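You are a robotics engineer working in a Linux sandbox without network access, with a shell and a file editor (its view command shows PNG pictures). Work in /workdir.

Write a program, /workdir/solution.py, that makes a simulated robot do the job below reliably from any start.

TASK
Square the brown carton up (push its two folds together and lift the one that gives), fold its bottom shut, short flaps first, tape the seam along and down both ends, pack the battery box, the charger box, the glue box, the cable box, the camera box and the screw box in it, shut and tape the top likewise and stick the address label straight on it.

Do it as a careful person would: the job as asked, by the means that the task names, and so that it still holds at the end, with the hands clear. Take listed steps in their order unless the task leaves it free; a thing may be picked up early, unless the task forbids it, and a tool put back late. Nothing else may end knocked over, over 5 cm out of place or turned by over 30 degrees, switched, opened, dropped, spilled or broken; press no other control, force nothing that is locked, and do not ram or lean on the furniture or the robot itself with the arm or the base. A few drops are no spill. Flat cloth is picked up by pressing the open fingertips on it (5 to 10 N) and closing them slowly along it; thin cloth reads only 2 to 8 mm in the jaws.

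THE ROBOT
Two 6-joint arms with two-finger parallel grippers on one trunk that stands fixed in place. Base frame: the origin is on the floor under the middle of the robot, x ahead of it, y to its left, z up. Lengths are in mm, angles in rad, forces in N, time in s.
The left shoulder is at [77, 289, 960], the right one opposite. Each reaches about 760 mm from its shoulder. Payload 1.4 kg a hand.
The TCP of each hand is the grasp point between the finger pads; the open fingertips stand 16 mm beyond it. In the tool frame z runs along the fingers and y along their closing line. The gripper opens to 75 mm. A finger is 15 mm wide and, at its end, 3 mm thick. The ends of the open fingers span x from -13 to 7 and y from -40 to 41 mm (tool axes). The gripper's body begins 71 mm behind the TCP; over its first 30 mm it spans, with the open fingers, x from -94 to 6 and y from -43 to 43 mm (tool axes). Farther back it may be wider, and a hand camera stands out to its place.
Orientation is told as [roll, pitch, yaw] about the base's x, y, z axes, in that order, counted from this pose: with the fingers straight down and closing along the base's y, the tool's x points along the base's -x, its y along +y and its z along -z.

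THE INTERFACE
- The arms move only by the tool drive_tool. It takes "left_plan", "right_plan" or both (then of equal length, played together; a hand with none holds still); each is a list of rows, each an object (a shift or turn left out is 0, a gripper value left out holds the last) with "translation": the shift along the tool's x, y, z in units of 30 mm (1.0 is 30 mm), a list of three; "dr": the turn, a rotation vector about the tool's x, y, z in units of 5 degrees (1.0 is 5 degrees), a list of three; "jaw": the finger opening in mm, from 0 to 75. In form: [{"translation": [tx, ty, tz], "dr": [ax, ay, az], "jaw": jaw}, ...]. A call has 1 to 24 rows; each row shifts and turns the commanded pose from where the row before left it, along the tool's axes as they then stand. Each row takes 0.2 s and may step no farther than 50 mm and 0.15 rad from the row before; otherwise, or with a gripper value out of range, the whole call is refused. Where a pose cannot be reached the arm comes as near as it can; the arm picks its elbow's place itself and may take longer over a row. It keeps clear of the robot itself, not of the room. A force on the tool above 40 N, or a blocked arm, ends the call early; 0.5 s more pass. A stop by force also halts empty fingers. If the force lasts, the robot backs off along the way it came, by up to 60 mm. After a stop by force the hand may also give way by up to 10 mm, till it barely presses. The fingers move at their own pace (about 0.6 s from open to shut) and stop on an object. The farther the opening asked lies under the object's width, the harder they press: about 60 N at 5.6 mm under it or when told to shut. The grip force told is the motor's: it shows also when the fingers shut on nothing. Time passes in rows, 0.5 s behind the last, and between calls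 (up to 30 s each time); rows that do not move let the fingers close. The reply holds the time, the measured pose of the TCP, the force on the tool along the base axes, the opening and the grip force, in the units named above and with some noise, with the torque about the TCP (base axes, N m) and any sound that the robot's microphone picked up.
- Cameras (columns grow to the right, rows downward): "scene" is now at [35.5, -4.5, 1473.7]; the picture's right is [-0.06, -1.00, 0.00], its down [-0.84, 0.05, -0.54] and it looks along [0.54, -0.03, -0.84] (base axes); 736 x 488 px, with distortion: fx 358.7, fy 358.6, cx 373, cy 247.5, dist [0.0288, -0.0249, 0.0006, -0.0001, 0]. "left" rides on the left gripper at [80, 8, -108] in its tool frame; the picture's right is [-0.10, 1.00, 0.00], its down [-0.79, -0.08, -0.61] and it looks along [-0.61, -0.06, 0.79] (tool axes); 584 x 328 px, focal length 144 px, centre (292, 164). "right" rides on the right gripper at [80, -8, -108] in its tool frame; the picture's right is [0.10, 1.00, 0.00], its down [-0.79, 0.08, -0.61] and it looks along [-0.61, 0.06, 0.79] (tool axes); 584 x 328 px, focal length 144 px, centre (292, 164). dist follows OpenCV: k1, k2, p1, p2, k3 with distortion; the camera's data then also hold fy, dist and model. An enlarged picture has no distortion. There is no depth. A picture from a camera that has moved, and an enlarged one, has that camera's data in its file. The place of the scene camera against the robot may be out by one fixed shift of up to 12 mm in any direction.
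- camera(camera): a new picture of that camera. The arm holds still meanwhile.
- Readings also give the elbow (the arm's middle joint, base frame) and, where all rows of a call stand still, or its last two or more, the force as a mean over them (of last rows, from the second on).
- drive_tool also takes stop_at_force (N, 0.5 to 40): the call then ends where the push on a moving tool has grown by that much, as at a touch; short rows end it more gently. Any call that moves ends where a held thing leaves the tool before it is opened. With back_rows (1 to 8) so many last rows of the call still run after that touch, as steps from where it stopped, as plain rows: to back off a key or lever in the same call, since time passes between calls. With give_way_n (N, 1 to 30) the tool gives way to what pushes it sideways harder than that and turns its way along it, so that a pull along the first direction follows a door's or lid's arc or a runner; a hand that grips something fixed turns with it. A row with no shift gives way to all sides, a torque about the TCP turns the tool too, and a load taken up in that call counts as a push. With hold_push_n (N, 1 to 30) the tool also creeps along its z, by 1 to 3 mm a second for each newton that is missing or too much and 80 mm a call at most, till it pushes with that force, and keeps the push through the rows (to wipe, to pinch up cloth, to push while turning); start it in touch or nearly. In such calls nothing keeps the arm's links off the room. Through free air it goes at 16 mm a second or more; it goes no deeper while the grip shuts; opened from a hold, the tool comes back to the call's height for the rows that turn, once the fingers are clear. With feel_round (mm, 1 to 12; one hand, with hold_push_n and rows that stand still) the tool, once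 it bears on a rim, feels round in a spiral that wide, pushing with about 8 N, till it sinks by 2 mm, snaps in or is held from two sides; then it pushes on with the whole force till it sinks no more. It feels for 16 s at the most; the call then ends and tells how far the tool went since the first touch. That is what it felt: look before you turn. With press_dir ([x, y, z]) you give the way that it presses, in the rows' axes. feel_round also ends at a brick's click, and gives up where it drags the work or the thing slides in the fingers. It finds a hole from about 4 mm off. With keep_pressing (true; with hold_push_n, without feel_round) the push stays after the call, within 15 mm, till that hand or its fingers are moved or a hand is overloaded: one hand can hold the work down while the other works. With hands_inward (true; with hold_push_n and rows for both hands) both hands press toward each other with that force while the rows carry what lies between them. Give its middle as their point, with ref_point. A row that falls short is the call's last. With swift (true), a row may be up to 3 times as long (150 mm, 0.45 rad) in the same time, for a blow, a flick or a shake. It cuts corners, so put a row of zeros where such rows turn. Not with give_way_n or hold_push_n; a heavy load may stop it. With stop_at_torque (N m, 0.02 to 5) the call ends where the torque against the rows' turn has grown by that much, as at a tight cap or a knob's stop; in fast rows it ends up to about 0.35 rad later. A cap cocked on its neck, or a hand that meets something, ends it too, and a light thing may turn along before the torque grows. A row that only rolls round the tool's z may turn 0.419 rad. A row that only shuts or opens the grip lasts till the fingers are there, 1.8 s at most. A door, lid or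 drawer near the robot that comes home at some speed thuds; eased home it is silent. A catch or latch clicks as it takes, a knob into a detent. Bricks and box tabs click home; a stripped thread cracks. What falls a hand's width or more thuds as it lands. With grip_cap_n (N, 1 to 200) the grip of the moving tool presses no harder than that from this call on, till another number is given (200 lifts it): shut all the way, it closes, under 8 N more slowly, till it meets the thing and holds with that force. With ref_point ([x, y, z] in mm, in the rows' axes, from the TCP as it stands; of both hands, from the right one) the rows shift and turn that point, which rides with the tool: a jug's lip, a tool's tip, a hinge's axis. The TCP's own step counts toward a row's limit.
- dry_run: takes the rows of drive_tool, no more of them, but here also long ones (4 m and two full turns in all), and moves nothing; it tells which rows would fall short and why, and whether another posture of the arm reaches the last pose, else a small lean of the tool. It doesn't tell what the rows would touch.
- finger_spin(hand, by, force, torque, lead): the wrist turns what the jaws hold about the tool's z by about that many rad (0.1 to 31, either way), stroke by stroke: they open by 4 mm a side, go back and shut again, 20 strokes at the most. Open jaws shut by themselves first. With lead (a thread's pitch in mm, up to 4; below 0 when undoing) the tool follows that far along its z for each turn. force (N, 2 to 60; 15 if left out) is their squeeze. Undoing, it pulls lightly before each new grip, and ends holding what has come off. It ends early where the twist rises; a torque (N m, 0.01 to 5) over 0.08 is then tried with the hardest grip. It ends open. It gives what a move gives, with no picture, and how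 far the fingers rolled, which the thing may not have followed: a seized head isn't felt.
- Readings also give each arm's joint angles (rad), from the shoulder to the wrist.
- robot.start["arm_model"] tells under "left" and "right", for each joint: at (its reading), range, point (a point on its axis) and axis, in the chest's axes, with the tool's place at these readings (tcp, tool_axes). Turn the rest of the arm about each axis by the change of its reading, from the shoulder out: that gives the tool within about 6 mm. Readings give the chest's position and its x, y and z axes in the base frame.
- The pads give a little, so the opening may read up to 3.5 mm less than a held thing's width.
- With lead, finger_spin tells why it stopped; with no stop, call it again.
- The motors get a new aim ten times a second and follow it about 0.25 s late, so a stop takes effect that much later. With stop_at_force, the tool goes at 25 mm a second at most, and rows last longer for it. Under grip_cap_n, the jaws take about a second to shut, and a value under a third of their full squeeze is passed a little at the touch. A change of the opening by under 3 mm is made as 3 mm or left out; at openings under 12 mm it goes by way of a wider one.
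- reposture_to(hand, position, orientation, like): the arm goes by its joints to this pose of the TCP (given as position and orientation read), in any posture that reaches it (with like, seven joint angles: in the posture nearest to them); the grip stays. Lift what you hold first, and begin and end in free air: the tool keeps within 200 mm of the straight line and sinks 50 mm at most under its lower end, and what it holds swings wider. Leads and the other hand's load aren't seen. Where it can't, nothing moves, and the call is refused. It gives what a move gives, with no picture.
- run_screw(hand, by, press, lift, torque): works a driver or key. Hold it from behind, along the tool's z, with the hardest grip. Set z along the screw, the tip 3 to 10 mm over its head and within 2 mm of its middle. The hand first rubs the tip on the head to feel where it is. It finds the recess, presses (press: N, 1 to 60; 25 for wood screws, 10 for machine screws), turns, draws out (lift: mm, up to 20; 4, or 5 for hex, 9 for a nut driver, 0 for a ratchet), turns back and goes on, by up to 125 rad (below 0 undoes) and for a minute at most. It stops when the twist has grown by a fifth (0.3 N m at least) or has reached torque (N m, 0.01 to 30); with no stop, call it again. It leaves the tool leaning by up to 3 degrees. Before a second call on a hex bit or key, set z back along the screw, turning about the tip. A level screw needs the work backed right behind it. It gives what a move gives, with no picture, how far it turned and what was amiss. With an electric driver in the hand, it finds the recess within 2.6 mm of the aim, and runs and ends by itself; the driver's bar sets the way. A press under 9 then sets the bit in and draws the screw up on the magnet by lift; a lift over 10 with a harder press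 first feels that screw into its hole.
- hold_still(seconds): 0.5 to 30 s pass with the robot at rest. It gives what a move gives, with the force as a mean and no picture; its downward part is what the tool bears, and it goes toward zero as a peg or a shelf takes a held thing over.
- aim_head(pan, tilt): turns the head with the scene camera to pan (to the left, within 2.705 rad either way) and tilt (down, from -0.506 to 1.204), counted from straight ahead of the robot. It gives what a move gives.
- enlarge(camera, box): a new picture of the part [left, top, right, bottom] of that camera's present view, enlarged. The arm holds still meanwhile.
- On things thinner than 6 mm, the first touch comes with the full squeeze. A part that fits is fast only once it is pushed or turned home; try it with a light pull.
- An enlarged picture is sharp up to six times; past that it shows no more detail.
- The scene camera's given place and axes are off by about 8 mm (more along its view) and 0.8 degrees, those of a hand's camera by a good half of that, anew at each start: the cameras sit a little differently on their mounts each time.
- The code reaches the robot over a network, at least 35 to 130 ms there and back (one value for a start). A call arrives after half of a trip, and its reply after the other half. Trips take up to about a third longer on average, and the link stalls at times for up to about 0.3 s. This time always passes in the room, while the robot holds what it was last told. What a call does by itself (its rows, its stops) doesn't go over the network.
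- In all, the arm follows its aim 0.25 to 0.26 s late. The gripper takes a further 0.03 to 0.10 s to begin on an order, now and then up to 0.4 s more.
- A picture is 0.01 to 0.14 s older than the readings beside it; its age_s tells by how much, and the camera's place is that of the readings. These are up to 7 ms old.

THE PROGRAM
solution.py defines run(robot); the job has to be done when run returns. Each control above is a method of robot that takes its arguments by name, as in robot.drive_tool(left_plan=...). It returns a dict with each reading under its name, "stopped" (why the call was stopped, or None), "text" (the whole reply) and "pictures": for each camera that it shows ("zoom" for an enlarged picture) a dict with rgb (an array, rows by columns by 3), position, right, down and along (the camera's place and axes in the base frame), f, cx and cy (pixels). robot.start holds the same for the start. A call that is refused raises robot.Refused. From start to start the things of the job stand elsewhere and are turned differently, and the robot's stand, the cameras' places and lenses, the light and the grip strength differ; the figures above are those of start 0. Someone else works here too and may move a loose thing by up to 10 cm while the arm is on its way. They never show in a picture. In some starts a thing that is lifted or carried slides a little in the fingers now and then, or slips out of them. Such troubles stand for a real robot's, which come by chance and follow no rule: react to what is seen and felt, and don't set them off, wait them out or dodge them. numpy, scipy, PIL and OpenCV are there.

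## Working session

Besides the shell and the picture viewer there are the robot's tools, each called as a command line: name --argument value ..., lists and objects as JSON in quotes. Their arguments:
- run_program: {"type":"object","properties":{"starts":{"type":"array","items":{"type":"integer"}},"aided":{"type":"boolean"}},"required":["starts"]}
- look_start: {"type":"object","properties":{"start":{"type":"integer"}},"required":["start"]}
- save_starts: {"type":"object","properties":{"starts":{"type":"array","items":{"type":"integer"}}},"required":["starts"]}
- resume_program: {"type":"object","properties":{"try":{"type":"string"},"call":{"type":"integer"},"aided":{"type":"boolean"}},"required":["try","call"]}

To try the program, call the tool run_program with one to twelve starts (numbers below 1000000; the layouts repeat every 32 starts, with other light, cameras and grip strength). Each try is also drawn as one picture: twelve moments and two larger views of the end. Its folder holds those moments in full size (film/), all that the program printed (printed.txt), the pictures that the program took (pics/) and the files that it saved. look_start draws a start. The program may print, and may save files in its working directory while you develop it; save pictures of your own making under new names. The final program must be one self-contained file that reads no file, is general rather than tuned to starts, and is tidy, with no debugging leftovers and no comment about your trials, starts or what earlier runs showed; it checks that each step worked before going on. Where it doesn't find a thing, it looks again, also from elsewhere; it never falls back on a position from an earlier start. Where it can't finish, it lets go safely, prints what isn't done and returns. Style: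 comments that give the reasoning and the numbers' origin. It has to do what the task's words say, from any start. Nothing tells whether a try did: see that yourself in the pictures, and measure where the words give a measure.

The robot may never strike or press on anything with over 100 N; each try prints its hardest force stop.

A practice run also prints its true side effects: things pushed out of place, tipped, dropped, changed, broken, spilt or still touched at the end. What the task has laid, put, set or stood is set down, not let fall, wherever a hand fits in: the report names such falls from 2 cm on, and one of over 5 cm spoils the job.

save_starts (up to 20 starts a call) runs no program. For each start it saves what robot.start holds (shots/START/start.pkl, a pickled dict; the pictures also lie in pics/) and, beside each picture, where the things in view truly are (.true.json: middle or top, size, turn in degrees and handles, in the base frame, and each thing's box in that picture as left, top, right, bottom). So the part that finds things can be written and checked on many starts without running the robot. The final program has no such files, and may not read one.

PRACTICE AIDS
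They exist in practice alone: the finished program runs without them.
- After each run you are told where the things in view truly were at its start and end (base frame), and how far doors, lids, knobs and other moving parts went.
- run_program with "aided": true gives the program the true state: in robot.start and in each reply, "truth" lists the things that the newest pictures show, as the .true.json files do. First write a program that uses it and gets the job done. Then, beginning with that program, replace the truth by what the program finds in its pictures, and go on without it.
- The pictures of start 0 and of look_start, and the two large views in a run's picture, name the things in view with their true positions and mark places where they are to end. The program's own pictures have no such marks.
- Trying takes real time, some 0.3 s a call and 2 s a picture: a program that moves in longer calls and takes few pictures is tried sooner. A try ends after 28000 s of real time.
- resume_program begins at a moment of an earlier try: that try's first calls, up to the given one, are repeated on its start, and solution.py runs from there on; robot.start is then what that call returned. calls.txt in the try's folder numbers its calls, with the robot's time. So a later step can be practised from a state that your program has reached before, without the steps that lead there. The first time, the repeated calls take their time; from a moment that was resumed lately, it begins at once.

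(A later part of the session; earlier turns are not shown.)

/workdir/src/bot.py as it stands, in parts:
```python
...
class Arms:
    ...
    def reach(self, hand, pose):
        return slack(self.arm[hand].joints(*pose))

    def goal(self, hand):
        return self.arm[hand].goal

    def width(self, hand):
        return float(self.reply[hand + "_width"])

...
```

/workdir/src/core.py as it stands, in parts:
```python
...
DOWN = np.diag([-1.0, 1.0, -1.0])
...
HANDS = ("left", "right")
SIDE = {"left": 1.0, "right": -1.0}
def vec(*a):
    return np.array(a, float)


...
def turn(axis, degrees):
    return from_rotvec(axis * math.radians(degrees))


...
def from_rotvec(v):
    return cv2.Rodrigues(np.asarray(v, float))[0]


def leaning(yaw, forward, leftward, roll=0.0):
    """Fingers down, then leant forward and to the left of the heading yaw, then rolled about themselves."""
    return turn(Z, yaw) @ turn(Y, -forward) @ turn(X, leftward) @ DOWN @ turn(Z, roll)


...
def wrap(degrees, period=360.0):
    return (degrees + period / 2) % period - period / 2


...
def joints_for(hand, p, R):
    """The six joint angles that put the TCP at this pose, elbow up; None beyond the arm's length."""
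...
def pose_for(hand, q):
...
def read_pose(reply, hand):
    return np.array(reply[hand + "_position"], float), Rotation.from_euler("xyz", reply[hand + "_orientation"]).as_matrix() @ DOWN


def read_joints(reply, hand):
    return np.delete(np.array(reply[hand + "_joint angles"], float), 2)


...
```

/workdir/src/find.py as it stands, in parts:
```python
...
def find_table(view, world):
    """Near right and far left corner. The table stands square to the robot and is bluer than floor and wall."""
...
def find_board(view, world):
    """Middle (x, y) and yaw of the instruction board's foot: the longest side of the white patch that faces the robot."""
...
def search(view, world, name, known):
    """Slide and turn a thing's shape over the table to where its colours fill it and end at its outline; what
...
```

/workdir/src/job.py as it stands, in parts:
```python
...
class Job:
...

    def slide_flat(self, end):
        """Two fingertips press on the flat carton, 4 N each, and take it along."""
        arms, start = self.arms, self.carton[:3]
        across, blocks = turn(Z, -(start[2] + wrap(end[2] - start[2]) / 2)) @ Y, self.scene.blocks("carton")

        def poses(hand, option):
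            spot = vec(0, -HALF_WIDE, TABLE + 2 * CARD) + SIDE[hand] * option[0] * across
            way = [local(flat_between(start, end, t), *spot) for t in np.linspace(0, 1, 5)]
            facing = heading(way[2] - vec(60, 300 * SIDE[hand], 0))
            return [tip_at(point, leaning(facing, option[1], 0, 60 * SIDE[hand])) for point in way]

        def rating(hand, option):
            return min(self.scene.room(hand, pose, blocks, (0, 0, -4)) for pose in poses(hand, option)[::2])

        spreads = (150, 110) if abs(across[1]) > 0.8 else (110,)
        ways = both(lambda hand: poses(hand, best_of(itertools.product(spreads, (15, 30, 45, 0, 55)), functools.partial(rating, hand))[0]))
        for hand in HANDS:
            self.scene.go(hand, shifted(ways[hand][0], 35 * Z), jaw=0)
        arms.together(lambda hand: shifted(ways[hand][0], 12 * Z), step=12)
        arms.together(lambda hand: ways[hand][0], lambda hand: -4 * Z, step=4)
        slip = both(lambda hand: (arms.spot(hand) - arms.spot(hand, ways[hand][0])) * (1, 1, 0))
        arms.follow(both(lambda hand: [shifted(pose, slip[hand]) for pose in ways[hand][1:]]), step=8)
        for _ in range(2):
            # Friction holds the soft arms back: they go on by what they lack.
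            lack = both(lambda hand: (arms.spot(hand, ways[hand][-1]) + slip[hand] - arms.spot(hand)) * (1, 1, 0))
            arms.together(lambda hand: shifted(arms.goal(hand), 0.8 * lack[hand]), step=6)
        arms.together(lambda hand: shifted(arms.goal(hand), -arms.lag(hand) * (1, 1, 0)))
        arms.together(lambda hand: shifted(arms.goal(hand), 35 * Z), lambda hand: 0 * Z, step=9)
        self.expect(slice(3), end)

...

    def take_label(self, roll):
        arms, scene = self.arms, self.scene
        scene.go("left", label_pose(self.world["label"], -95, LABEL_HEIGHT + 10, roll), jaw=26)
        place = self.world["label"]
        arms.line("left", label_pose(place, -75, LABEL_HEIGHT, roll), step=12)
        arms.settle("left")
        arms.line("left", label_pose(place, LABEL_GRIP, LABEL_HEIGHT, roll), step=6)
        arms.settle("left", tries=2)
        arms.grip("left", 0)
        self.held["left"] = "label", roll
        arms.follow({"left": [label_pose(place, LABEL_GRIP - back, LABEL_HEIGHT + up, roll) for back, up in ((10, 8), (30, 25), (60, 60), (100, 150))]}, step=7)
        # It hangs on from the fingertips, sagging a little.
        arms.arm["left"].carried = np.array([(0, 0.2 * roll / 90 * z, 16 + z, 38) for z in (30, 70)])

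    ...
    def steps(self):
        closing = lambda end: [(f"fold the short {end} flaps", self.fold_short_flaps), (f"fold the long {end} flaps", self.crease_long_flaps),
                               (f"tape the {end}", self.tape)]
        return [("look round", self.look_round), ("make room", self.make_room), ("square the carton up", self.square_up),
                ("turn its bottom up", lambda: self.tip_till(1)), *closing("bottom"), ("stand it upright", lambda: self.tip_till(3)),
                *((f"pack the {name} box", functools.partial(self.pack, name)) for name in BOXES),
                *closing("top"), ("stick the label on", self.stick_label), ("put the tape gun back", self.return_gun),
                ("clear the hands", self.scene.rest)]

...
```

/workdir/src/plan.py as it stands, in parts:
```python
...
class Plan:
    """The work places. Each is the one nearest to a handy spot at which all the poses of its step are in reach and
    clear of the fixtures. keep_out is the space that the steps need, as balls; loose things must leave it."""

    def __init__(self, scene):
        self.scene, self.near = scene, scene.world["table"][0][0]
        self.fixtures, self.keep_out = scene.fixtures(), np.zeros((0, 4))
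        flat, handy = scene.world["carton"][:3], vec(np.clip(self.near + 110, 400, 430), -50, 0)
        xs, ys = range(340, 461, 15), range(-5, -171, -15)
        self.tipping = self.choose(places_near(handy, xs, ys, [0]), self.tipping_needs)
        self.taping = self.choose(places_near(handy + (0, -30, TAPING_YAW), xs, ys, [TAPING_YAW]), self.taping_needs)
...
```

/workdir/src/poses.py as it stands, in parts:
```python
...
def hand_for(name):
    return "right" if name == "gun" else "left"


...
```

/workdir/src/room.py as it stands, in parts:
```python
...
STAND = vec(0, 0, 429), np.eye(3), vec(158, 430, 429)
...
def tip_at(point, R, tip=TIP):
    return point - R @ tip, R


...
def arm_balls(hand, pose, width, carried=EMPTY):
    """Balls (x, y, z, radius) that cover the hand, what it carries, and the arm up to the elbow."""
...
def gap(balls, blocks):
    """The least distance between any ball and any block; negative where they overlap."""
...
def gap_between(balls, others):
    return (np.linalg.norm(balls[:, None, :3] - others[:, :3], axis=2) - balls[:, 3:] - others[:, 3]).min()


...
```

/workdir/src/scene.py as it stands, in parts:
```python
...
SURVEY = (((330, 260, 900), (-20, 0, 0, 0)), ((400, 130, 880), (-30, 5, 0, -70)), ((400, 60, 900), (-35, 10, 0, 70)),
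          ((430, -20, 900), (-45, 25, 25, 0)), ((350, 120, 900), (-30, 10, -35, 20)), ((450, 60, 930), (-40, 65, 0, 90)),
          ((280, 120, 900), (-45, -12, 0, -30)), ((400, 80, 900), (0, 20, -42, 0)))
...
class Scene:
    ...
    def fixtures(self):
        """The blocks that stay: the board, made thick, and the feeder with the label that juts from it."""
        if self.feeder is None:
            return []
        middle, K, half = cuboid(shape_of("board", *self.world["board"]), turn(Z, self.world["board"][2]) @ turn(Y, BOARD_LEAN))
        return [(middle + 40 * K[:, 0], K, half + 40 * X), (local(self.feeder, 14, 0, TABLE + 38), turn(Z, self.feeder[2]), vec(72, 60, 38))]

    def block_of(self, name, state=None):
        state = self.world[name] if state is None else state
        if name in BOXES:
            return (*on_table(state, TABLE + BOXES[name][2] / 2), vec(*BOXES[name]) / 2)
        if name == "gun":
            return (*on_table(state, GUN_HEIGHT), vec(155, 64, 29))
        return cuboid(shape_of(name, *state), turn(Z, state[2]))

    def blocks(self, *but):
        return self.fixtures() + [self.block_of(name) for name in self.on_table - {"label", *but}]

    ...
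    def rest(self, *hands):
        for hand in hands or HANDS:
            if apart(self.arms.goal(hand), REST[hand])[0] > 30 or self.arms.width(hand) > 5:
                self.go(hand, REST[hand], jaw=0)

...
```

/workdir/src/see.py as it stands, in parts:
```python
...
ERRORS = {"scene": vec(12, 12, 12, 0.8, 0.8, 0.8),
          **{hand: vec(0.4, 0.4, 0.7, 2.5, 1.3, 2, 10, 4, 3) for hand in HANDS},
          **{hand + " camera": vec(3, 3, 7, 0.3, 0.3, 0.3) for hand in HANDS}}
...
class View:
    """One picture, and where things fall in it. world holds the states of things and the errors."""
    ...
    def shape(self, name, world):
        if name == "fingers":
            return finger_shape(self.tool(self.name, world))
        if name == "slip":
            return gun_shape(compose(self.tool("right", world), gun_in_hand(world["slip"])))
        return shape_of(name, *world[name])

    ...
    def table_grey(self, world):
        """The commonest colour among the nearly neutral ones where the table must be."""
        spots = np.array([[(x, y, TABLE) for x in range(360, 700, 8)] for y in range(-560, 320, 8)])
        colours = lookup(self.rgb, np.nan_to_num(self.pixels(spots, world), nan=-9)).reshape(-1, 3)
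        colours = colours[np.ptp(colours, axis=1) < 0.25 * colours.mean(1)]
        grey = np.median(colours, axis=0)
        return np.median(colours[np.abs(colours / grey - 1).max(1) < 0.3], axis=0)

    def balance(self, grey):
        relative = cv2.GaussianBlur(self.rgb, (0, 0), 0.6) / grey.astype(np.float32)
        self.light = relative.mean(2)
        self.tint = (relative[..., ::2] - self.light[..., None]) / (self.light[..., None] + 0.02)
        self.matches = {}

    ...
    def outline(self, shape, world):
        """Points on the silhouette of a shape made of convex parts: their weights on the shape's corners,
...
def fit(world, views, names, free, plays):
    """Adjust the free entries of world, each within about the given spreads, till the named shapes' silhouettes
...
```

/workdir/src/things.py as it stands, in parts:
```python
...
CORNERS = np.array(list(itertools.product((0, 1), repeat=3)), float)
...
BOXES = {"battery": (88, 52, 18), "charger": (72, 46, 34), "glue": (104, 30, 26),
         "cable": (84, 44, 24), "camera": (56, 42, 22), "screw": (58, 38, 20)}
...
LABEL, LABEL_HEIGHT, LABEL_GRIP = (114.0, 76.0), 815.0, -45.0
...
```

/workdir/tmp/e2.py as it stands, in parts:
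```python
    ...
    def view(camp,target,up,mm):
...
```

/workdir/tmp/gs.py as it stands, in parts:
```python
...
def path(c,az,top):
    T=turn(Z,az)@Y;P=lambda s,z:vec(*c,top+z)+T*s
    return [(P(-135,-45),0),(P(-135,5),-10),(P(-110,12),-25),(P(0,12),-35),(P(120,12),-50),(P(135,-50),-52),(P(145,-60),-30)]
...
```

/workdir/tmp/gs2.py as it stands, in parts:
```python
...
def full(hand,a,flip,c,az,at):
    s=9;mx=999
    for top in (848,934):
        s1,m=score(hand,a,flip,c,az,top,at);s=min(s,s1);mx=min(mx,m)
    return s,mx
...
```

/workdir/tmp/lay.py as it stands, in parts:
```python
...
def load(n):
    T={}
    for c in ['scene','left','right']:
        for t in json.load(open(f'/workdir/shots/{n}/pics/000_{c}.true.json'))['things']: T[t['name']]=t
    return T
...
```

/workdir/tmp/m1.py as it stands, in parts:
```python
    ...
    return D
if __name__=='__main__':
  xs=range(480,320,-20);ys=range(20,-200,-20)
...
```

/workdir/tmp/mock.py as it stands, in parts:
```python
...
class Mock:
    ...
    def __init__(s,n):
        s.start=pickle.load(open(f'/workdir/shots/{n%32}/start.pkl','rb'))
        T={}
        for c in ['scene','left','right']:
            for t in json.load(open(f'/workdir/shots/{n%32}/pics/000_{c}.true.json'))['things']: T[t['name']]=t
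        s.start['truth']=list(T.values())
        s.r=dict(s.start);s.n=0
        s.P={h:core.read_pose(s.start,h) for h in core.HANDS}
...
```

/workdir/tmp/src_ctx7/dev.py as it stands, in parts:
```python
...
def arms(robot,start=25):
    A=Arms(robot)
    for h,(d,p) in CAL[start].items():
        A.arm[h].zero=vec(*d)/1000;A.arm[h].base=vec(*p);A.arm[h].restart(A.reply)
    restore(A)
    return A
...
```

```bash
cd /workdir && python3 - <<'E'
import sys;sys.path.insert(0,'tmp')
from lay import load
for k,t in load(25).items(): print(k,{a:b for a,b in t.items() if a not in('name',)})
E
cat tmp/v.py; cat src/dev.py | head -60; ls runs/060_start20 runs/060_start20/pics | head -40
```

```text
battery box {'centre': [387.0, 116.0, 749.0], 'size': [88.0, 52.0, 18.0], 'yaw': -144.0, 'tilt': 0, 'foot_top_z': [740.0, 758.0], 'box': [359, 124, 388, 162]}
brown carton inside {'top': [445.0, -105.0, 828.0], 'size': [228.0, 158.0], 'yaw': -90.0}
charger box {'centre': [601.0, 267.0, 757.0], 'size': [72.0, 46.0, 34.0], 'yaw': 140.0, 'tilt': 0, 'foot_top_z': [740.0, 774.0], 'box': [372, 193, 400, 214]}
glue box {'centre': [444.0, 211.0, 753.0], 'size': [104.0, 30.0, 26.0], 'yaw': -178.0, 'tilt': 0, 'foot_top_z': [740.0, 766.0], 'box': [380, 149, 415, 184]}
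cable box {'centre': [515.0, 85.0, 752.0], 'size': [84.0, 44.0, 24.0], 'yaw': -2.0, 'tilt': 0, 'foot_top_z': [740.0, 764.0], 'box': [339, 166, 358, 182]}
camera box {'centre': [432.0, 336.0, 751.0], 'size': [56.0, 42.0, 22.0], 'yaw': -15.0, 'tilt': 0, 'foot_top_z': [740.0, 762.0], 'box': [422, 157, 456, 180]}
screw box {'centre': [550.0, 158.0, 750.0], 'size': [58.0, 38.0, 20.0], 'yaw': -67.0, 'tilt': 0, 'foot_top_z': [740.0, 760.0], 'box': [354, 182, 372, 195]}
address label {'centre': [665.0, 150.0, 815.0], 'size': [76.0, 114.0, 0.0], 'yaw': -90.0, 'tilt': 0, 'foot_top_z': [814.0, 816.0]}
brown carton left bottom flap {'centre': [400.0, -70.0, 749.0], 'handles': [[365.0, -97.0, 750.0]], 'moves': 'turns', 'axis': [0.0, -1.0, 0.03], 'pivot': [443.0, -70.0, 749.0], 'now': 0.0, 'shut_open': [90.0, 0.0], 'box': [267, 117, 338, 156]}
brown carton front bottom flap {'centre': [396.0, -105.0, 742.0], 'handles': [[361.0, -66.0, 742.0]], 'moves': 'turns', 'axis': [0.0, 1.0, 0.0], 'pivot': [439.0, -105.0, 742.0], 'now': 0.0, 'shut_open': [90.0, 0.0], 'box': [238, 109, 338, 147]}
brown carton left wall {'centre': [490.0, -70.0, 749.0], 'moves': 'turns', 'axis': [-1.0, 0.0, 0.0], 'pivot': [490.0, -155.0, 750.0], 'now': 2.0, 'shut_open': [90.0, 0.0], 'box': [264, 149, 324, 181]}
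brown carton back bottom flap {'centre': [396.0, -275.0, 752.0], 'handles': [[362.0, -314.0, 752.0]], 'moves': 'turns', 'axis': [0.0, -1.0, 0.0], 'pivot': [439.0, -275.0, 752.0], 'now': 0.0, 'shut_open': [90.0, 0.0], 'box': [152, 98, 266, 148]}
brown carton back wall {'centre': [490.0, -275.0, 752.0], 'moves': 'turns', 'axis': [-1.0, 0.0, 0.0], 'pivot': [490.0, -395.0, 750.0], 'now': 178.0, 'shut_open': [90.0, 0.0], 'box': [166, 135, 266, 177]}
brown carton left top flap {'centre': [580.0, -70.0, 749.0], 'handles': [[615.0, -70.0, 749.0]], 'moves': 'turns', 'axis': [0.0, 1.0, -0.03], 'pivot': [537.0, -70.0, 749.0], 'now': 0.0, 'shut_open': [90.0, 0.0], 'box': [264, 176, 318, 199]}
brown carton front top flap {'centre': [584.0, -105.0, 742.0], 'handles': [[619.0, -105.0, 742.0]], 'moves': 'turns', 'axis': [0.0, -1.0, 0.0], 'pivot': [541.0, -105.0, 742.0], 'now': 0.0, 'shut_open': [90.0, 0.0], 'box': [263, 177, 265, 193]}
brown carton back top flap {'centre': [584.0, -275.0, 752.0], 'handles': [[619.0, -275.0, 752.0]], 'moves': 'turns', 'axis': [0.0, 1.0, 0.0], 'pivot': [541.0, -275.0, 752.0], 'now': 0.0, 'shut_open': [90.0, 0.0], 'box': [181, 168, 263, 195]}
import pickle,time,sys
for f in ('core','bot','things','see','find'): exec(open(f'/workdir/src/{f}.py').read())
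np.set_printoptions(precision=1,suppress=True,linewidth=200)
def draw(view,shapes,world,s=2):
    im=cv2.resize(view.rgb[:,:,::-1].astype(np.uint8),None,fx=s,fy=s,interpolation=cv2.INTER_CUBIC)
    for sh in shapes:
        for p in view.outline(sh(world),world)[1]: cv2.circle(im,(int(p[0]*s),int(p[1]*s)),1,(255,0,255),-1)
    return im
def loadviews(n):
    D=pickle.load(open(f'/workdir/runs/060_start{n}/views.pkl','rb'));T={}
    for _,r,_ in D:
        for t in r['truth']: T[t['name']]=t
    world={k:v*0 for k,v in ERRORS.items()}
    V=[View(r['pictures'][tag],'scene' if tag=='zoom' else tag,rd) for tag,r,rd in D]
    for cam in ('scene','left','right'):
        own=[v for v in V if v.name==cam];g=own[0].table_grey(world)
        for v in own: v.balance(g)
    true={b:vec(*T[b+' box']['centre'][:2],T[b+' box']['yaw']) for b in BOXES}
    t=T['brown carton inside'];yaw=t['yaw']+90;o=vec(*t['top'])+45*turn(Z,yaw)@X;true['carton']=vec(o[0],o[1],yaw,2,*[0]*8)
    t=T['address label'];true['label']=vec(*t['centre'][:2],t['yaw']+90)
    if 'red tape gun' in T: t=T['red tape gun'];true['gun']=vec(*t['centre'][:2],t['yaw'])
    return V,world,true
SHAPES={**{b:(lambda w,b=b:box_shape(b,w[b])) for b in BOXES},'carton':lambda w:carton_shape(w['carton'],0),'label':lambda w:label_shape(w['label']),'gun':lambda w:gun_shape(on_table(w['gun'],GUN_HEIGHT))}
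import pickle
np.set_printoptions(precision=2, suppress=True, linewidth=200)
def rows_between(p, R, p1, R1, n, jaw=None):
    out = []; rv = rotvec(R.T @ R1) / n
    for i in range(n):
        row = dict(translation=[float(v) for v in R.T @ (p1 - p) / n / 30], dr=[float(v) for v in np.degrees(rv) / 5])
        if jaw is not None: row['jaw'] = jaw
        out.append(row)
        R = R @ from_rotvec(rv)
    return out
def show(r, h, tag=''):
    p, R = read_pose(r, h)
    print(tag, h, 't', r['t'], 'p', p, 'rpy', np.degrees(r[h + '_orientation']), 'F', r[h + '_contact_force'], 'w', r[h + '_width'], r[h+'_grip_force'], r['stopped'], [k for k in r if 'reach' in k])
def project(c, P):
    d = np.asarray(P, float) - c['position']
    return np.stack([c['cx'] + c['f'] * (d @ c['right']) / (d @ c['along']), c['cy'] + c['f'] * (d @ c['down']) / (d @ c['along'])], -1)
def zoom_at(robot, cam, c, P, mm, name=None):
    H, W = c['rgb'].shape[:2]
    u, v = project(c, P)
    w = mm * c['f'] / ((np.asarray(P) - c['position']) @ c['along'])
    w = min(max(w, W / 12), W / 2); hh = w * H / W
    u = np.clip(u, w, W - w); v = np.clip(v, hh, H - hh)
    z = robot.enlarge(camera=cam, box=[int(u - w), int(v - hh), int(u + w), int(v + hh)])
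    return z['pictures']['zoom'], z
def truth(r, *names):
    return {t['name'].replace('brown carton ', ''): t for t in r.get('truth', []) if any(n in t['name'] for n in names)}
def show_truth(r, *names):
    for k, t in truth(r, *names).items():
        print('   T', k, {a: b for a, b in t.items() if a in ('centre', 'top', 'yaw', 'tilt', 'now', 'handles', 'pivot', 'axis', 'foot_top_z')})
def st(A, tag='', names=('wall',), hands=HANDS):
    r = A.reply
    s = f"{tag} t={r['t']:.0f} "
    for h in hands:
        p, R = A.pose(h)
        s += f"{h[0]}:p{np.round(p).astype(int)} lag{np.round(A.lag(h)).astype(int)} F{np.round(A.force(h),0).astype(int)} w{A.width(h):.1f} "
    for k, t in truth(r, *names).items():
        s += f"|{k.replace('bottom','B').replace('top','T').replace(' flap','')} " + (f"{t['now']:.0f}" if 'now' in t else f"{t.get('centre', t.get('top'))} {t['yaw']} {t.get('tilt','')}")
    print(s)
def snap(A, P=None, mm=300):
    if not hasattr(A, 'c') or P is None:
        r = A.robot.camera(camera='scene'); A.c = r['pictures']['scene']; A.reply = dict(A.reply, truth=r.get('truth', []))
    if P is not None:
        z, r = zoom_at(A.robot, 'scene', A.c, P, mm); A.reply = dict(A.reply, truth=r.get('truth', []))
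        return z
def tcp(tip, R): return tip - R @ vec(-3, 0, 16)
LOG = []
_play = Arms.play
def _logged(self, paths, **k):
    ok = _play(self, paths, **k)
    LOG.append(({h:self.arm[h].sent for h in HANDS}, {a: b for a, b in self.reply.items() if a not in ('pictures', 'text')}, ok))
    STATES.append((self.reply['t'], {h: copy.deepcopy(vars(self.arm[h])) for h in HANDS}, np.r_[read_joints(self.reply,'left'),read_joints(self.reply,'right')]))
    assert ok or SOFT
    return ok
SOFT=[]
Arms.play = _logged
import copy, base64
STATES = []
def savelog():
    pickle.dump(LOG, open('log.pkl', 'wb')); pickle.dump(STATES, open('states.pkl', 'wb'))
def restore(A):
runs/060_start20:
calls.txt
film
film.png
pics
printed.txt
solution.py
views.pkl

runs/060_start20/pics:
000_left.json
000_left.png
000_right.json
000_right.png
000_scene.json
000_scene.png
003_scene.json
003_scene.png
004_zoom.json
004_zoom.png
005_zoom.json
005_zoom.png
006_zoom.json
006_zoom.png
008_left.json
008_left.png
011_left.json
011_left.png
013_left.json
013_left.png
016_left.json
016_left.png
018_left.json
018_left.png
020_left.json
020_left.png
023_left.json
023_left.png
025_left.json
025_left.png
```

```bash
cd /workdir && cat > tmp/v2.py <<'E'
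import pickle,time,sys
sys.path.insert(0,'/workdir/tmp')
from lay import load
for f in 'core bot things see find room poses scene plan job'.split(): exec(open(f'/workdir/src/{f}.py').read())
np.set_printoptions(precision=1,suppress=True,linewidth=200)
def true_world(T):
    true={b:vec(*T[b+' box']['centre'][:2],T[b+' box']['yaw']) for b in BOXES if b+' box' in T}
    t=T['brown carton inside'];yaw=t['yaw']+90;o=vec(*t['top'])+45*turn(Z,yaw)@X;true['carton']=vec(o[0],o[1],wrap(yaw),2,*[0]*9)
    t=T['address label'];true['label']=vec(*t['centre'][:2],t['yaw']+90,815)
    if 'red tape gun' in T: t=T['red tape gun'];true['gun']=vec(*t['centre'][:2],t['yaw'])
    return true
def blank():
    w={k:np.zeros(len(v)) for k,v in ERRORS.items()}
    w.update({name: np.zeros(3) for name in ("gun", *BOXES)}, slip=np.zeros(6),label=vec(0, 0, 0, LABEL_HEIGHT), carton=vec(0, 0, 0, 2, *[0] * 9))
    return w
def draw(view,names,world,s=1):
    im=cv2.resize(view.rgb[:,:,::-1].astype(np.uint8),None,fx=s,fy=s,interpolation=cv2.INTER_CUBIC)
    for n in names:
        for p in view.outline(view.shape(n,world),world)[1]:
            if np.isfinite(p).all(): cv2.circle(im,(int(p[0]*s),int(p[1]*s)),1,(255,0,255),-1)
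    return im
E
cat > tmp/v3.py <<'E'
exec(open('/workdir/tmp/v2.py').read())
ims=[]
for n in (20,7,26,19,18):
    D=pickle.load(open(f'/workdir/runs/060_start{n}/views.pkl','rb'));T={}
    for _,r,_ in D:
        for t in r['truth']: T[t['name']]=t
    true=true_world(T);w=blank()
    tag,r,rd=D[0];v=View(r['pictures']['scene'],'scene',rd);v.balance(v.table_grey(w))
    t0=time.time();w['table']=find_table(v,w);w['board']=find_board(v,w);print(n,w['table'].ravel(),w['board'])
    known={'board'}
    for name in ('gun','carton','label',*BOXES):
        pl,sc=search(v,w,name,known);w[name]=np.r_[pl,w[name][3:]]
        sh=fit(w,[v],[name],{name:(25,25,12)},(40,10,4));known.add(name)
        print('  ',name,'%.2f %.2f'%(sc,sh),w[name][:3],w[name][:3]-true[name][:3])
    print(time.time()-t0)
    ims.append(draw(v,known,w))
cv2.imwrite('/workdir/tmp/t.png',np.vstack([np.hstack(ims[:2]),np.hstack(ims[2:4])]))
E
python3 tmp/v3.py
```

```text
20 [  246. -1000.   866.   326.] [ 720.  -356.5    0.8]Traceback (most recent call last):
  File "/workdir/tmp/v3.py", line 14, in <module>
    print('  ',name,'%.2f %.2f'%(sc,sh),w[name][:3],w[name][:3]-true[name][:3])
                                                                ~~~~^^^^^^
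KeyError: 'gun'
```

```bash
cd /workdir && sed -i "s/w\[name\]\[:3\]-true\[name\]\[:3\])/w[name][:3]-true.get(name,w[name])[:3])/" tmp/v3.py && python3 tmp/v3.py
```

```text
20 [  246. -1000.   866.   326.] [ 720.  -356.5    0.8]
   gun 0.43 0.88 [ 528.8 -691.1  -10.9] [0. 0. 0.]
   carton 0.80 0.85 [ 398.2 -305.7   81.3] [ 2.2 -4.2  0.3]
   label 0.82 1.00 [640.5 -54.1   7.4] [ 7.5 -3.1  0.4]
   battery 0.79 1.00 [328.1 -40.8 -23.9] [ 5.1 -2.8  0.1]
   charger 0.84 1.00 [349.1  77.2  71.7] [  3.1  -1.8 179.7]
   glue 0.71 0.88 [505.3  46.   62.3] [  6.3  -3.  182.3]
   cable 0.79 0.91 [458.2 -99.2 -73.1] [   6.2   -3.2 -176.1]
   camera 0.73 1.00 [550.9 -89.  -51.2] [ 7.9 -3.   3.8]
   screw 0.85 0.91 [585.4 161.8 -49.3] [ 7.4 -2.2  1.7]
4.360159873962402
7 [ 339. -829.  959.  500.] [ 808.5 -220.     9.3]
   gun 0.42 0.83 [ 592.8 -585.7  -18.2] [  1.8 -18.7  -0.2]
   carton 0.87 1.00 [469.2 -86.3   1.9] [ -1.8 -15.8  -0.1]
   label 0.77 1.00 [748.4 169.9   4.9] [ -7.6 -19.1  -1.1]
   battery 0.78 0.89 [544.3 231.6 -33.6] [  -3.7  -19.4 -178.6]
   charger 0.76 1.00 [549.4 345.5  28.9] [ -5.6 -22.5  -0.1]
   glue 0.79 1.00 [420.5 199.4   9.7] [ -1.5 -17.6  -0.3]
   cable 0.74 1.00 [502.6 118.3  12. ] [ -2.4 -17.7  -2. ]
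   camera 0.60 0.91 [667.6 323.6  41.3] [ -5.4 -21.4  -0.7]
   screw 0.86 0.89 [406.9 376.2 -43.7] [  -2.1  -20.8 -174.7]
4.010149240493774
26 [ 201. -868.  821.  428.] [ 684. -241.    0.]
   gun 0.46 0.91 [ 399.  -594.3    4.7] [ 0.  28.7 -0.3]
   carton 0.94 0.68 [ 389.9 -144.     0.5] [-0.1 11.   0.5]
   label 0.72 1.00 [558.7 106.1   0.3] [-6.3  6.1  0.3]
   battery 0.80 0.83 [257.7  44.6  30.2] [1.7 5.6 0.2]
   charger 0.65 1.00 [312.2 294.8  64.2] [-0.8 -0.2  1.2]
   glue 0.82 0.69 [224.1 192.6 -87.9] [3.1 1.6 1.1]
   cable 0.74 0.90 [288.5 151.6 -79.2] [   1.5    3.6 -180.2]
   camera 0.66 0.83 [502.2 211.9 -43.8] [  -2.8    4.9 -169.8]
   screw 0.80 1.00 [412.3 142.    3.4] [ -1.7   5.  180.4]
4.30559229850769
19 [ 237. -805.  857.  536.] [ 729.  -175.    -2.5]
   gun 0.48 0.99 [ 500.1 -422.1   19. ] [-4.9  3.9 -1. ]
   carton 0.88 1.00 [478.  -18.9  14.6] [-4.5  4.4 -0.4]
   label 0.85 1.00 [629.8 229.3  10.5] [-3.2  4.3  0.5]
   battery 0.79 1.00 [328.9 143.3 -29.3] [-4.1  4.3 -0.3]
   charger 0.79 1.00 [338.3 257.9 -22.9] [-4.7  3.9  0.1]
   glue 0.65 0.88 [510.6 269.7  80.4] [-3.4  4.7  0.4]
   cable 0.76 0.88 [316.8 380.  -52.5] [-4.2  4.   0.5]
   camera 0.63 1.00 [672.7 105.   75.5] [ -0.3   4.  194.5]
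   screw 0.88 1.00 [437.9 269.8 -87.7] [  -3.1    4.8 -178.7]
4.342329025268555
18 [  204. -1000.   824.   320.] [ 648.  -340.   -16.6]
   gun 0.43 0.91 [ 442.8 -695.8   -2.8] [  3.8 -11.8  -0.8]
   carton 0.88 0.98 [ 368.9 -340.3   -2. ] [ 4.  -8.5 -1. ]
   label 0.80 1.00 [584.   10.7  -0.1] [ 3.  -9.3 -0.1]
   battery 0.75 0.97 [ 309.  -125.4   38.9] [ 5.  -7.4  0.9]
   charger 0.81 1.00 [381.3  12.8  15.1] [ 4.3 -8.2 -0.9]
   glue 0.75 1.00 [282.   31.7  53.6] [ 7.  -8.3 -0.4]
   cable 0.71 1.00 [446.8 -82.3 -14.4] [ 4.8 -8.3 -0.4]
   camera 0.69 0.86 [333.6 134.2 -69.1] [   5.6   -8.8 -181.1]
   screw 0.85 1.00 [488.6  32.8 -41.1] [ 6.6 -9.2  4.9]
4.533425331115723
```

View /workdir/tmp/t.png

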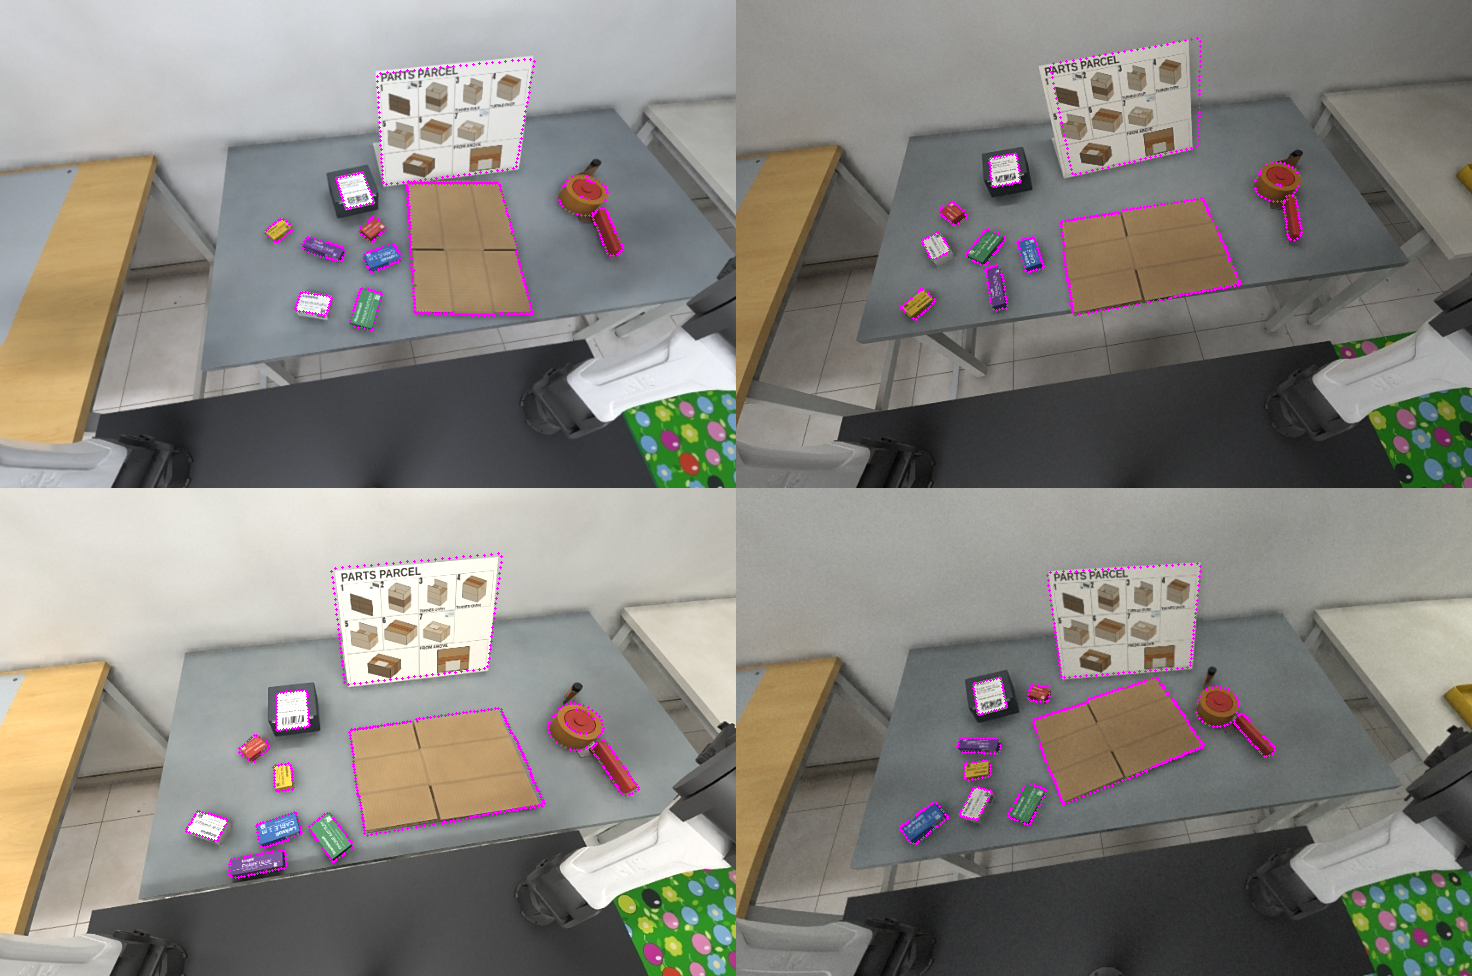

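```bash
cd /workdir && cat > tmp/mkworlds.py <<'E'
exec(open('/workdir/tmp/v2.py').read())
W={};ims=[]
for n in range(32):
    s=pickle.load(open(f'/workdir/shots/{n}/start.pkl','rb'));w=blank();true=true_world(load(n))
    v=View(s['pictures']['scene'],'scene',s);v.balance(v.table_grey(w))
    try:
        w['table']=find_table(v,w);w['board']=find_board(v,w)
    except Failed as e: print(n,e);continue
    w.update(true)
    pl,sc=search(v,w,'gun',{'board','carton',*[b for b in BOXES if b in true]});w['gun']=pl
    print(n,w['table'].ravel(),w['board'],'gun',pl,'%.2f'%sc,'carton',w['carton'][:3],[b for b in BOXES if b not in true])
    W[n]=w;ims.append(cv2.resize(draw(v,['board','gun'],w),None,fx=.5,fy=.5,interpolation=cv2.INTER_AREA)[:170])
pickle.dump(W,open('/workdir/tmp/worlds0.pkl','wb'))
cv2.imwrite('/workdir/tmp/t.png',np.vstack([np.hstack(ims[i:i+4]) for i in range(0,len(ims)-3,4)]))
E
python3 tmp/mkworlds.py
```

```text
0 [ 294. -916.  914.  518.] [ 454.5 -460.   -39.3] gun [ 912. -268.   30.] 0.07 carton [ 501.  -134.4  -12. ] []
1 [ 336.  -669.4  956.   473. ] [ 660.  -569.5  -44.5] gun [ 636. -502.   30.] 0.35 carton [ 491.4 -140.2   29. ] []
2 [ 339. -820.  959.  530.] [ 648.  -335.5  -32.7] gun [927. -10. -80.] 0.07 carton [ 476.1 -124.7   24. ] []
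3 [ 216. -919.  836.  371.] [ 562.5 -539.5  -47.8] gun [ 444. -601.  120.] 0.15 carton [ 395.4 -235.    -9. ] []
4 [ 285. -637.  905.  329.] [ 771.  -268.    -1.4] gun [ 483. -631.  -80.] 0.12 carton [ 529. -221.    0.] []
5 the instruction board is not in sight
6 [ 240. -778.  860.  455.] [ 516.  -392.5  -40.7] gun [ 414. -487.   10.] 0.13 carton [440. -55.   0.] []
7 [ 339. -844.  959.  524.] [ 526.5 -356.5  -14.3] gun [ 954. -124.  -60.] 0.07 carton [471.  -70.4   2. ] []
8 the instruction board is not in sight
9 [ 210. -508.  830.  476.] [ 682.5 -385.   -10.9] gun [ 444. -502.  -80.] 0.11 carton [ 390. -105.    0.] []
10 [ 249. -646.  869.   -1.] [ 739.5 -275.5   -0.7] gun [ 456. -619.  250.] 0.25 carton [ 440. -255.    0.] []
11 [ 246. -796.  866.  383.] [ 658.5 -532.     2.3] gun [537.  26. 120.] 0.03 carton [ 428.  -150.6   12. ] []
12 [189. -94. 809. 407.] [201.  225.5   1.9] gun [192. -91. -60.] 0.00 carton [ 443.  -137.8   -1. ] []
13 [  240. -1000.   860.   323.] [ 556.5 -835.    -9.5] gun [ 429. -688.    0.] 0.34 carton [ 491.9 -318.6    3. ] []
14 [ 201. -694.  821.  377.] [685.5 309.5  27.1] gun [ 453. -658.  260.] 0.38 carton [ 390. -205.    0.] []
15 the instruction board is not in sight
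16 [ 336. -826.  956.  527.] [ 600.  -311.5  -34. ] gun [921.  14. -80.] 0.08 carton [473.2 -88.4  11. ] []
17 [ 285. -841.  905.  464.] [ 616.5 -346.   -33.9] gun [ 903. -133.   10.] 0.07 carton [ 521.5 -121.6  -15. ] []
18 the instruction board is not in sight
19 [ 234.  -788.5  854.   530. ] [ 484.5 -485.5  -15. ] gun [ 345. -493.   30.] 0.08 carton [482.5 -23.4  15. ] []
20 [ 246. -802.  866.  326.] [ 721.5 -310.     1.6] gun [ 513. -676.    0.] 0.39 carton [ 396.  -301.6   81. ] []
21 the instruction board is not in sight
22 [ 249.  -690.1  869.   506. ] [ 486.  -334.   -29.4] gun [ 864. -151.   10.] 0.07 carton [406.8 -47.3   6. ] []
23 the instruction board is not in sight
24 [ 249.  -802.6  869.   374. ] [ 702.  -679.     9.9] gun [ 498. -598.  -10.] 0.42 carton [ 460.3 -188.6   16. ] []
25 [ 288.  -831.4  908.   464. ] [ 640.5 -391.   -33.9] gun [ 906. -190.  -10.] 0.05 carton [ 490. -105.    0.] []
26 [ 249.6 -839.2  869.6  422. ] [ 597.  -484.   -19.9] gun [ 252. -475.  170.] 0.00 carton [ 390. -155.    0.] []
27 [ 189. -487.  809.  452.] [ 607.5 -382.    -9.5] gun [294. 299. 120.] 0.02 carton [ 403.8 -110.9   13. ] []
28 [ 258. -733.  878.  485.] [ 672.  -526.   -14.2] gun [ 459. -559.   10.] 0.35 carton [ 440. -105.    0.] []
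29 [ 195. -562.  815.  461.] [ 633.  -437.5  -11.4] gun [ 468. -541.  -80.] 0.14 carton [ 441.4 -141.5  -36. ] []
30 [ 207. -541.  827.  461.] [231.  413.   40.6] gun [ 456. -538.  260.] 0.33 carton [ 390. -105.    0.] []
31 [ 237. -883.  857.  422.] [ 517.5 -433.   -40.4] gun [ 693. -118.  120.] 0.01 carton [ 416.8 -159.3    6. ] []
```

View /workdir/tmp/t.png

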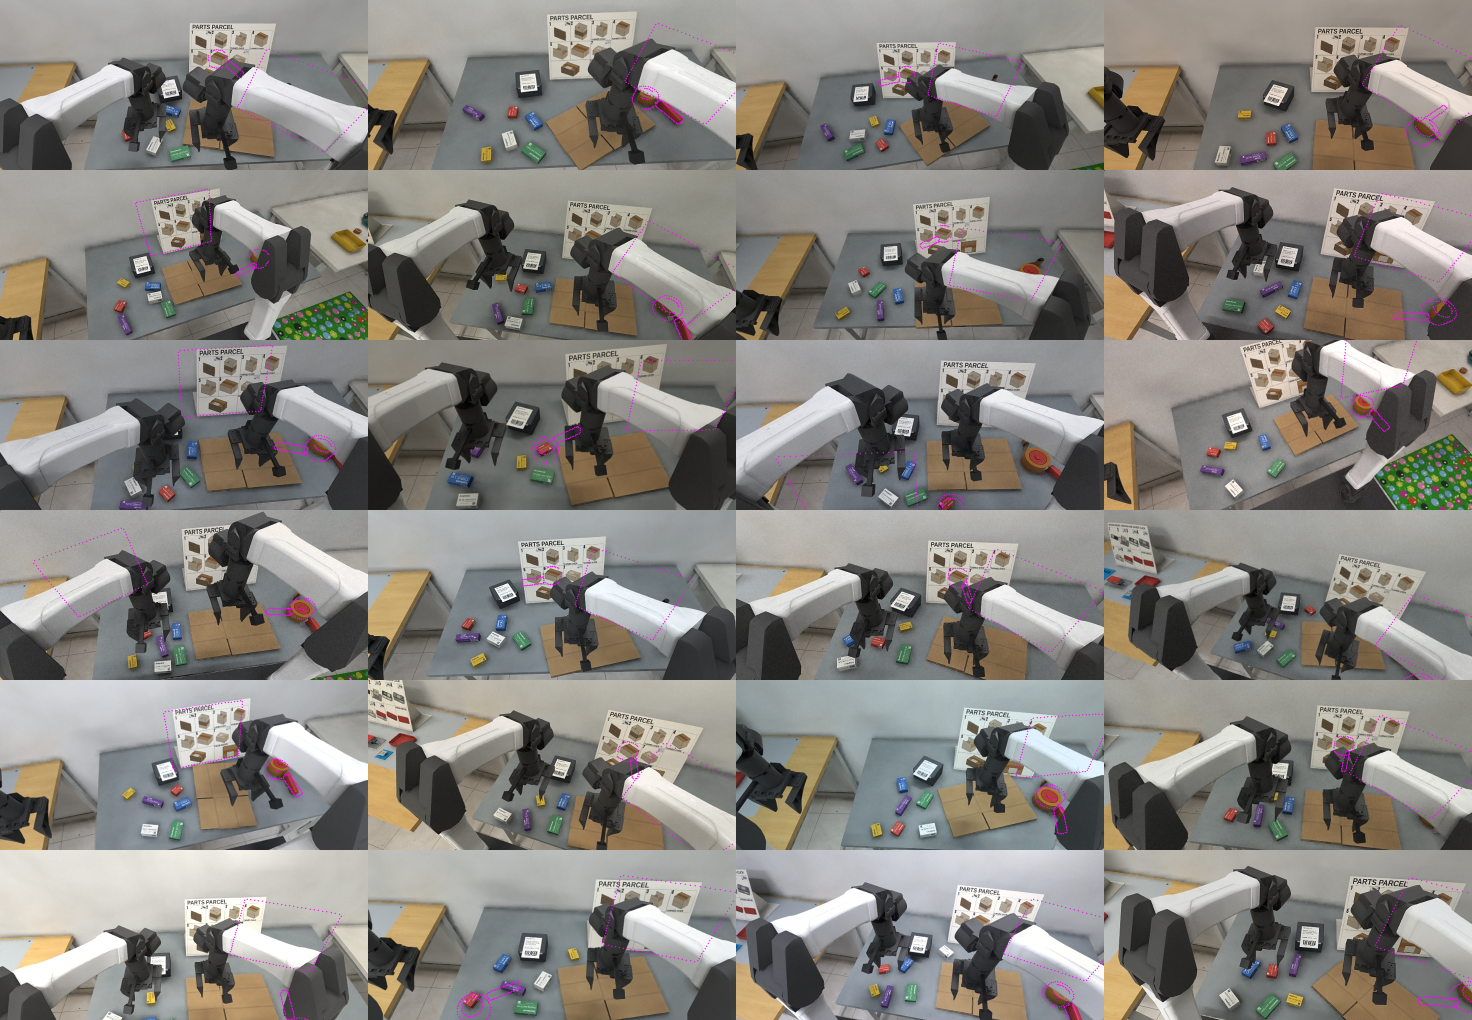

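```bash
cd /workdir && cat >> tmp/v3.py <<'E'
E
python3 - <<'E'
import re
s=open('/workdir/tmp/v3.py').read()
s=s.replace("ims=[]","ims=[];W={}").replace("    print(time.time()-t0)","    W[n]={**w,**true}")
s+="pickle.dump(W,open('/workdir/tmp/worlds.pkl','wb'))\n"
open('/workdir/tmp/v3.py','w').write(s)
E
python3 tmp/v3.py >/dev/null
cat > tmp/kin.py <<'E'
"""kinematic mock of the whole job: kin.py [-v] N.."""
exec(open('/workdir/tmp/v2.py').read())
import copy,traceback
from scipy.spatial.transform import Rotation as Rot
VERB='-v' in sys.argv
class Mock:
    class Refused(Exception): pass
    def __init__(s,n):
        s.start=pickle.load(open(f'/workdir/shots/{n%32}/start.pkl','rb'))
        s.r=dict(s.start);s.n=0;s.rows=0;s.pics=0;s.worst={}
        s.P={h:read_pose(s.start,h) for h in HANDS}
    def note(s,key,val):
        k=(s.step,key)
        if val<s.worst.get(k,(1e9,))[0]: s.worst[k]=(val,s.where())
    def where(s):
        return '>'.join(f.name for f in traceback.extract_stack() if f.name in vars(Job) and f.name!='attempt')
    def drive_tool(s,left_plan=None,right_plan=None,**k):
        s.n+=1;r=dict(s.r);job=s.job;s.rows+=len(left_plan or right_plan)
        for h,pl in (('left',left_plan),('right',right_plan)):
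            if not pl: continue
            assert len(pl)<=24
            p,R=s.P[h]
            for i,row in enumerate(pl):
                t=np.array(row.get('translation',[0,0,0]))*30;d=np.radians(np.array(row.get('dr',[0,0,0]))*5)
                assert np.linalg.norm(t)<=50 and np.linalg.norm(d)<=.15,(t,d)
                p=p+R@t;R=R@from_rotvec(d)
                if 'jaw' in row:
                    r[h+'_width']=row['jaw']
                    fr=[f for f in sys._current_frames().values()][0]
                    while fr and fr.f_code.co_name!='take': fr=fr.f_back
                    if row['jaw']==0 and fr and hand_for(fr.f_locals['name'])==h: r[h+'_width']=fr.f_locals['width']-2
                s.note(h+' reach',reach(h,p,R)*100)
                s.note(h+' stand',gap(arm_balls(h,(p,R),0),[STAND]))
            s.P[h]=(p,R)
            a=job.arms.arm[h];q=joints_for(h,p,R)
            q=a.q
            pp,RR=pose_for(h,q)
            r[h+'_joint angles']=list(np.insert(q,2,0))
            r[h+'_position']=list(pp);r[h+'_orientation']=list(Rot.from_matrix(RR@DOWN.T).as_euler('xyz'))
        s.r=r;return r
    def hold_still(s,seconds): s.rows+=seconds*5;return s.r
def mock_job(n,W):
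    rob=Mock(n);rob.step='';job=Job(rob);rob.job=job;sc=job.scene
    def pic(*a,**k): rob.pics+=1
    def survey():
        sc.rest();job.world.update(copy.deepcopy({k:v for k,v in W.items() if k not in ERRORS}));sc.on_table={'carton','gun','label',*BOXES};sc.feeder=job.world['label'][:3]
        for hand in HANDS:
            mirror=vec(SIDE[hand],1,SIDE[hand],SIDE[hand])
            for (x,y,z),lean in SURVEY: sc.go(hand,tip_at(vec(x,y if hand=='left' else -y-80,z),leaning(*mirror*lean)))
            sc.rest(hand)
    sc.survey=survey;sc.look=sc.look_closer=sc.aim=sc.see_carton=pic;sc.locate=lambda *a,**k:True
    play=job.arms.play
    def checked(paths,**k):
        A=job.arms;wh=rob.where()
        for i in range(len(next(iter(paths.values())))):
            B={h:arm_balls(h,paths[h][i] if h in paths else A.goal(h),A.width(h),A.arm[h].carried) for h in HANDS}
            rob.note('arms',gap_between(B['left'],B['right']))
            for h in paths:
                if 'take_label' not in wh: rob.note(h+' fixtures',gap(B[h],sc.fixtures()))
                for name in sc.on_table-{'carton','label'}:
                    if not wh.endswith('take') and not wh.endswith('put'): rob.note(h+' '+name,gap(B[h],[sc.block_of(name)]))
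                if 'carton' in sc.on_table and sys._getframe(1).f_code.co_name=='go' and not sys._getframe(1).f_locals['but']: rob.note(h+' carton',gap(B[h],[sc.block_of('carton')]))
        play(paths,**k)
    job.arms.play=checked
    for nm in ('put','slide_flat','carry'):
        def wrapf(f,nm):
            def g(*a):
                if VERB: print('    ',nm,*([job.held[a[0]][0],job.world[job.held[a[0]][0]],'->',a[1]] if nm=='put' else a if nm=='slide_flat' else ()))
                rob.counts[nm]=rob.counts.get(nm,0)+1
                return f(*a)
            return g
        setattr(job,nm,wrapf(getattr(job,nm),nm))
    rob.counts={}
    return rob,job
def picture(job,tag):
    im=np.full((230,400,3),255,np.uint8);px=lambda p:(int((600-p[1])/3.5),int((900-p[0])/3.5))
    (near,right),(far,left)=job.world['table'];cv2.rectangle(im,px((near,right)),px((far,left)),(180,180,180))
    if job.plan is not None:
        for b in job.plan.keep_out: cv2.circle(im,px(b),max(1,int(b[3]/3.5)),(220,240,255),-1)
    for m,K,h in job.scene.blocks():
        cv2.polylines(im,[cv2.convexHull(np.array([px(m+K@((2*c-1)*h)) for c in CORNERS]))],True,(200,0,0))
    cv2.putText(im,tag,(5,20),0,.6,(0,0,255),2);return im
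def go(n):
    W=pickle.load(open('/workdir/tmp/worlds.pkl','rb'))[n];rob,job=mock_job(n,W);t0=time.time();out=[];ims=[];times=[]
    for name,step in job.steps():
        rob.step=name;t1=time.time()
        if VERB: print(name)
        try: step()
        except Failed as e: out.append(f'  FAILED {name}: {e} in '+'>'.join(f.name for f in traceback.extract_tb(e.__traceback__)));break
        finally:
            if name in('look round','make room'): ims.append(picture(job,str(n)))
            if time.time()-t1>12: times.append(f'{name} {time.time()-t1:.0f}s')
    p=job.plan
    head=f'{n}: near {p.near:.0f} tip {p.tipping} tape {p.taping} pack {p.packing} sq {p.squaring} {rob.counts} calls {rob.n} pics {rob.pics} T {rob.rows*.2+rob.n*.6:.0f} cpu {time.time()-t0:.0f} {times}'
    low={}
    for (st,key),(v,wh) in rob.worst.items():
        if v<(1 if 'reach' in key else -2) and v<low.get((key,wh),(99,))[0]: low[key,wh]=(v,st)
    out+=[f'  {key} {v:.0f} {wh} ({st})' for (key,wh),(v,st) in low.items()]
    return '\n'.join([head]+out),np.hstack(ims) if len(ims)==2 else np.hstack(ims*2)
if __name__=='__main__':
    import multiprocessing as mp
    N=[int(a) for a in sys.argv[1:] if a.isdigit()] or list(pickle.load(open('/workdir/tmp/worlds.pkl','rb')));ims=[]
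    for text,im in (mp.Pool(2).imap(go,N) if len(N)>1 else map(go,N)): print(text,flush=True);ims.append(im)
    ims+=[ims[0]*0]*(len(ims)%2);cv2.imwrite('/workdir/tmp/t.png',np.vstack([np.hstack(ims[i:i+2]) for i in range(0,len(ims),2)]))
E
export OMP_NUM_THREADS=1; time python3 tmp/kin.py -v 26
```

```text
look roundTraceback (most recent call last):
  File "/workdir/tmp/kin.py", line 103, in <module>
    for text,im in (mp.Pool(2).imap(go,N) if len(N)>1 else map(go,N)): print(text,flush=True);ims.append(im)
                    ^^^^^^^^^^^^^^^^^^^^^^^^^^^^^^^^^^^^^^^^^^^^^^^^
  File "/workdir/tmp/kin.py", line 88, in go
    try: step()
         ~~~~^^
  File "<string>", line 148, in look_round
  File "<string>", line 25, in __init__
TypeError: can't multiply sequence by non-int of type 'numpy.bool'

real	0m5.680s
user	0m5.620s
sys	0m0.033s
```

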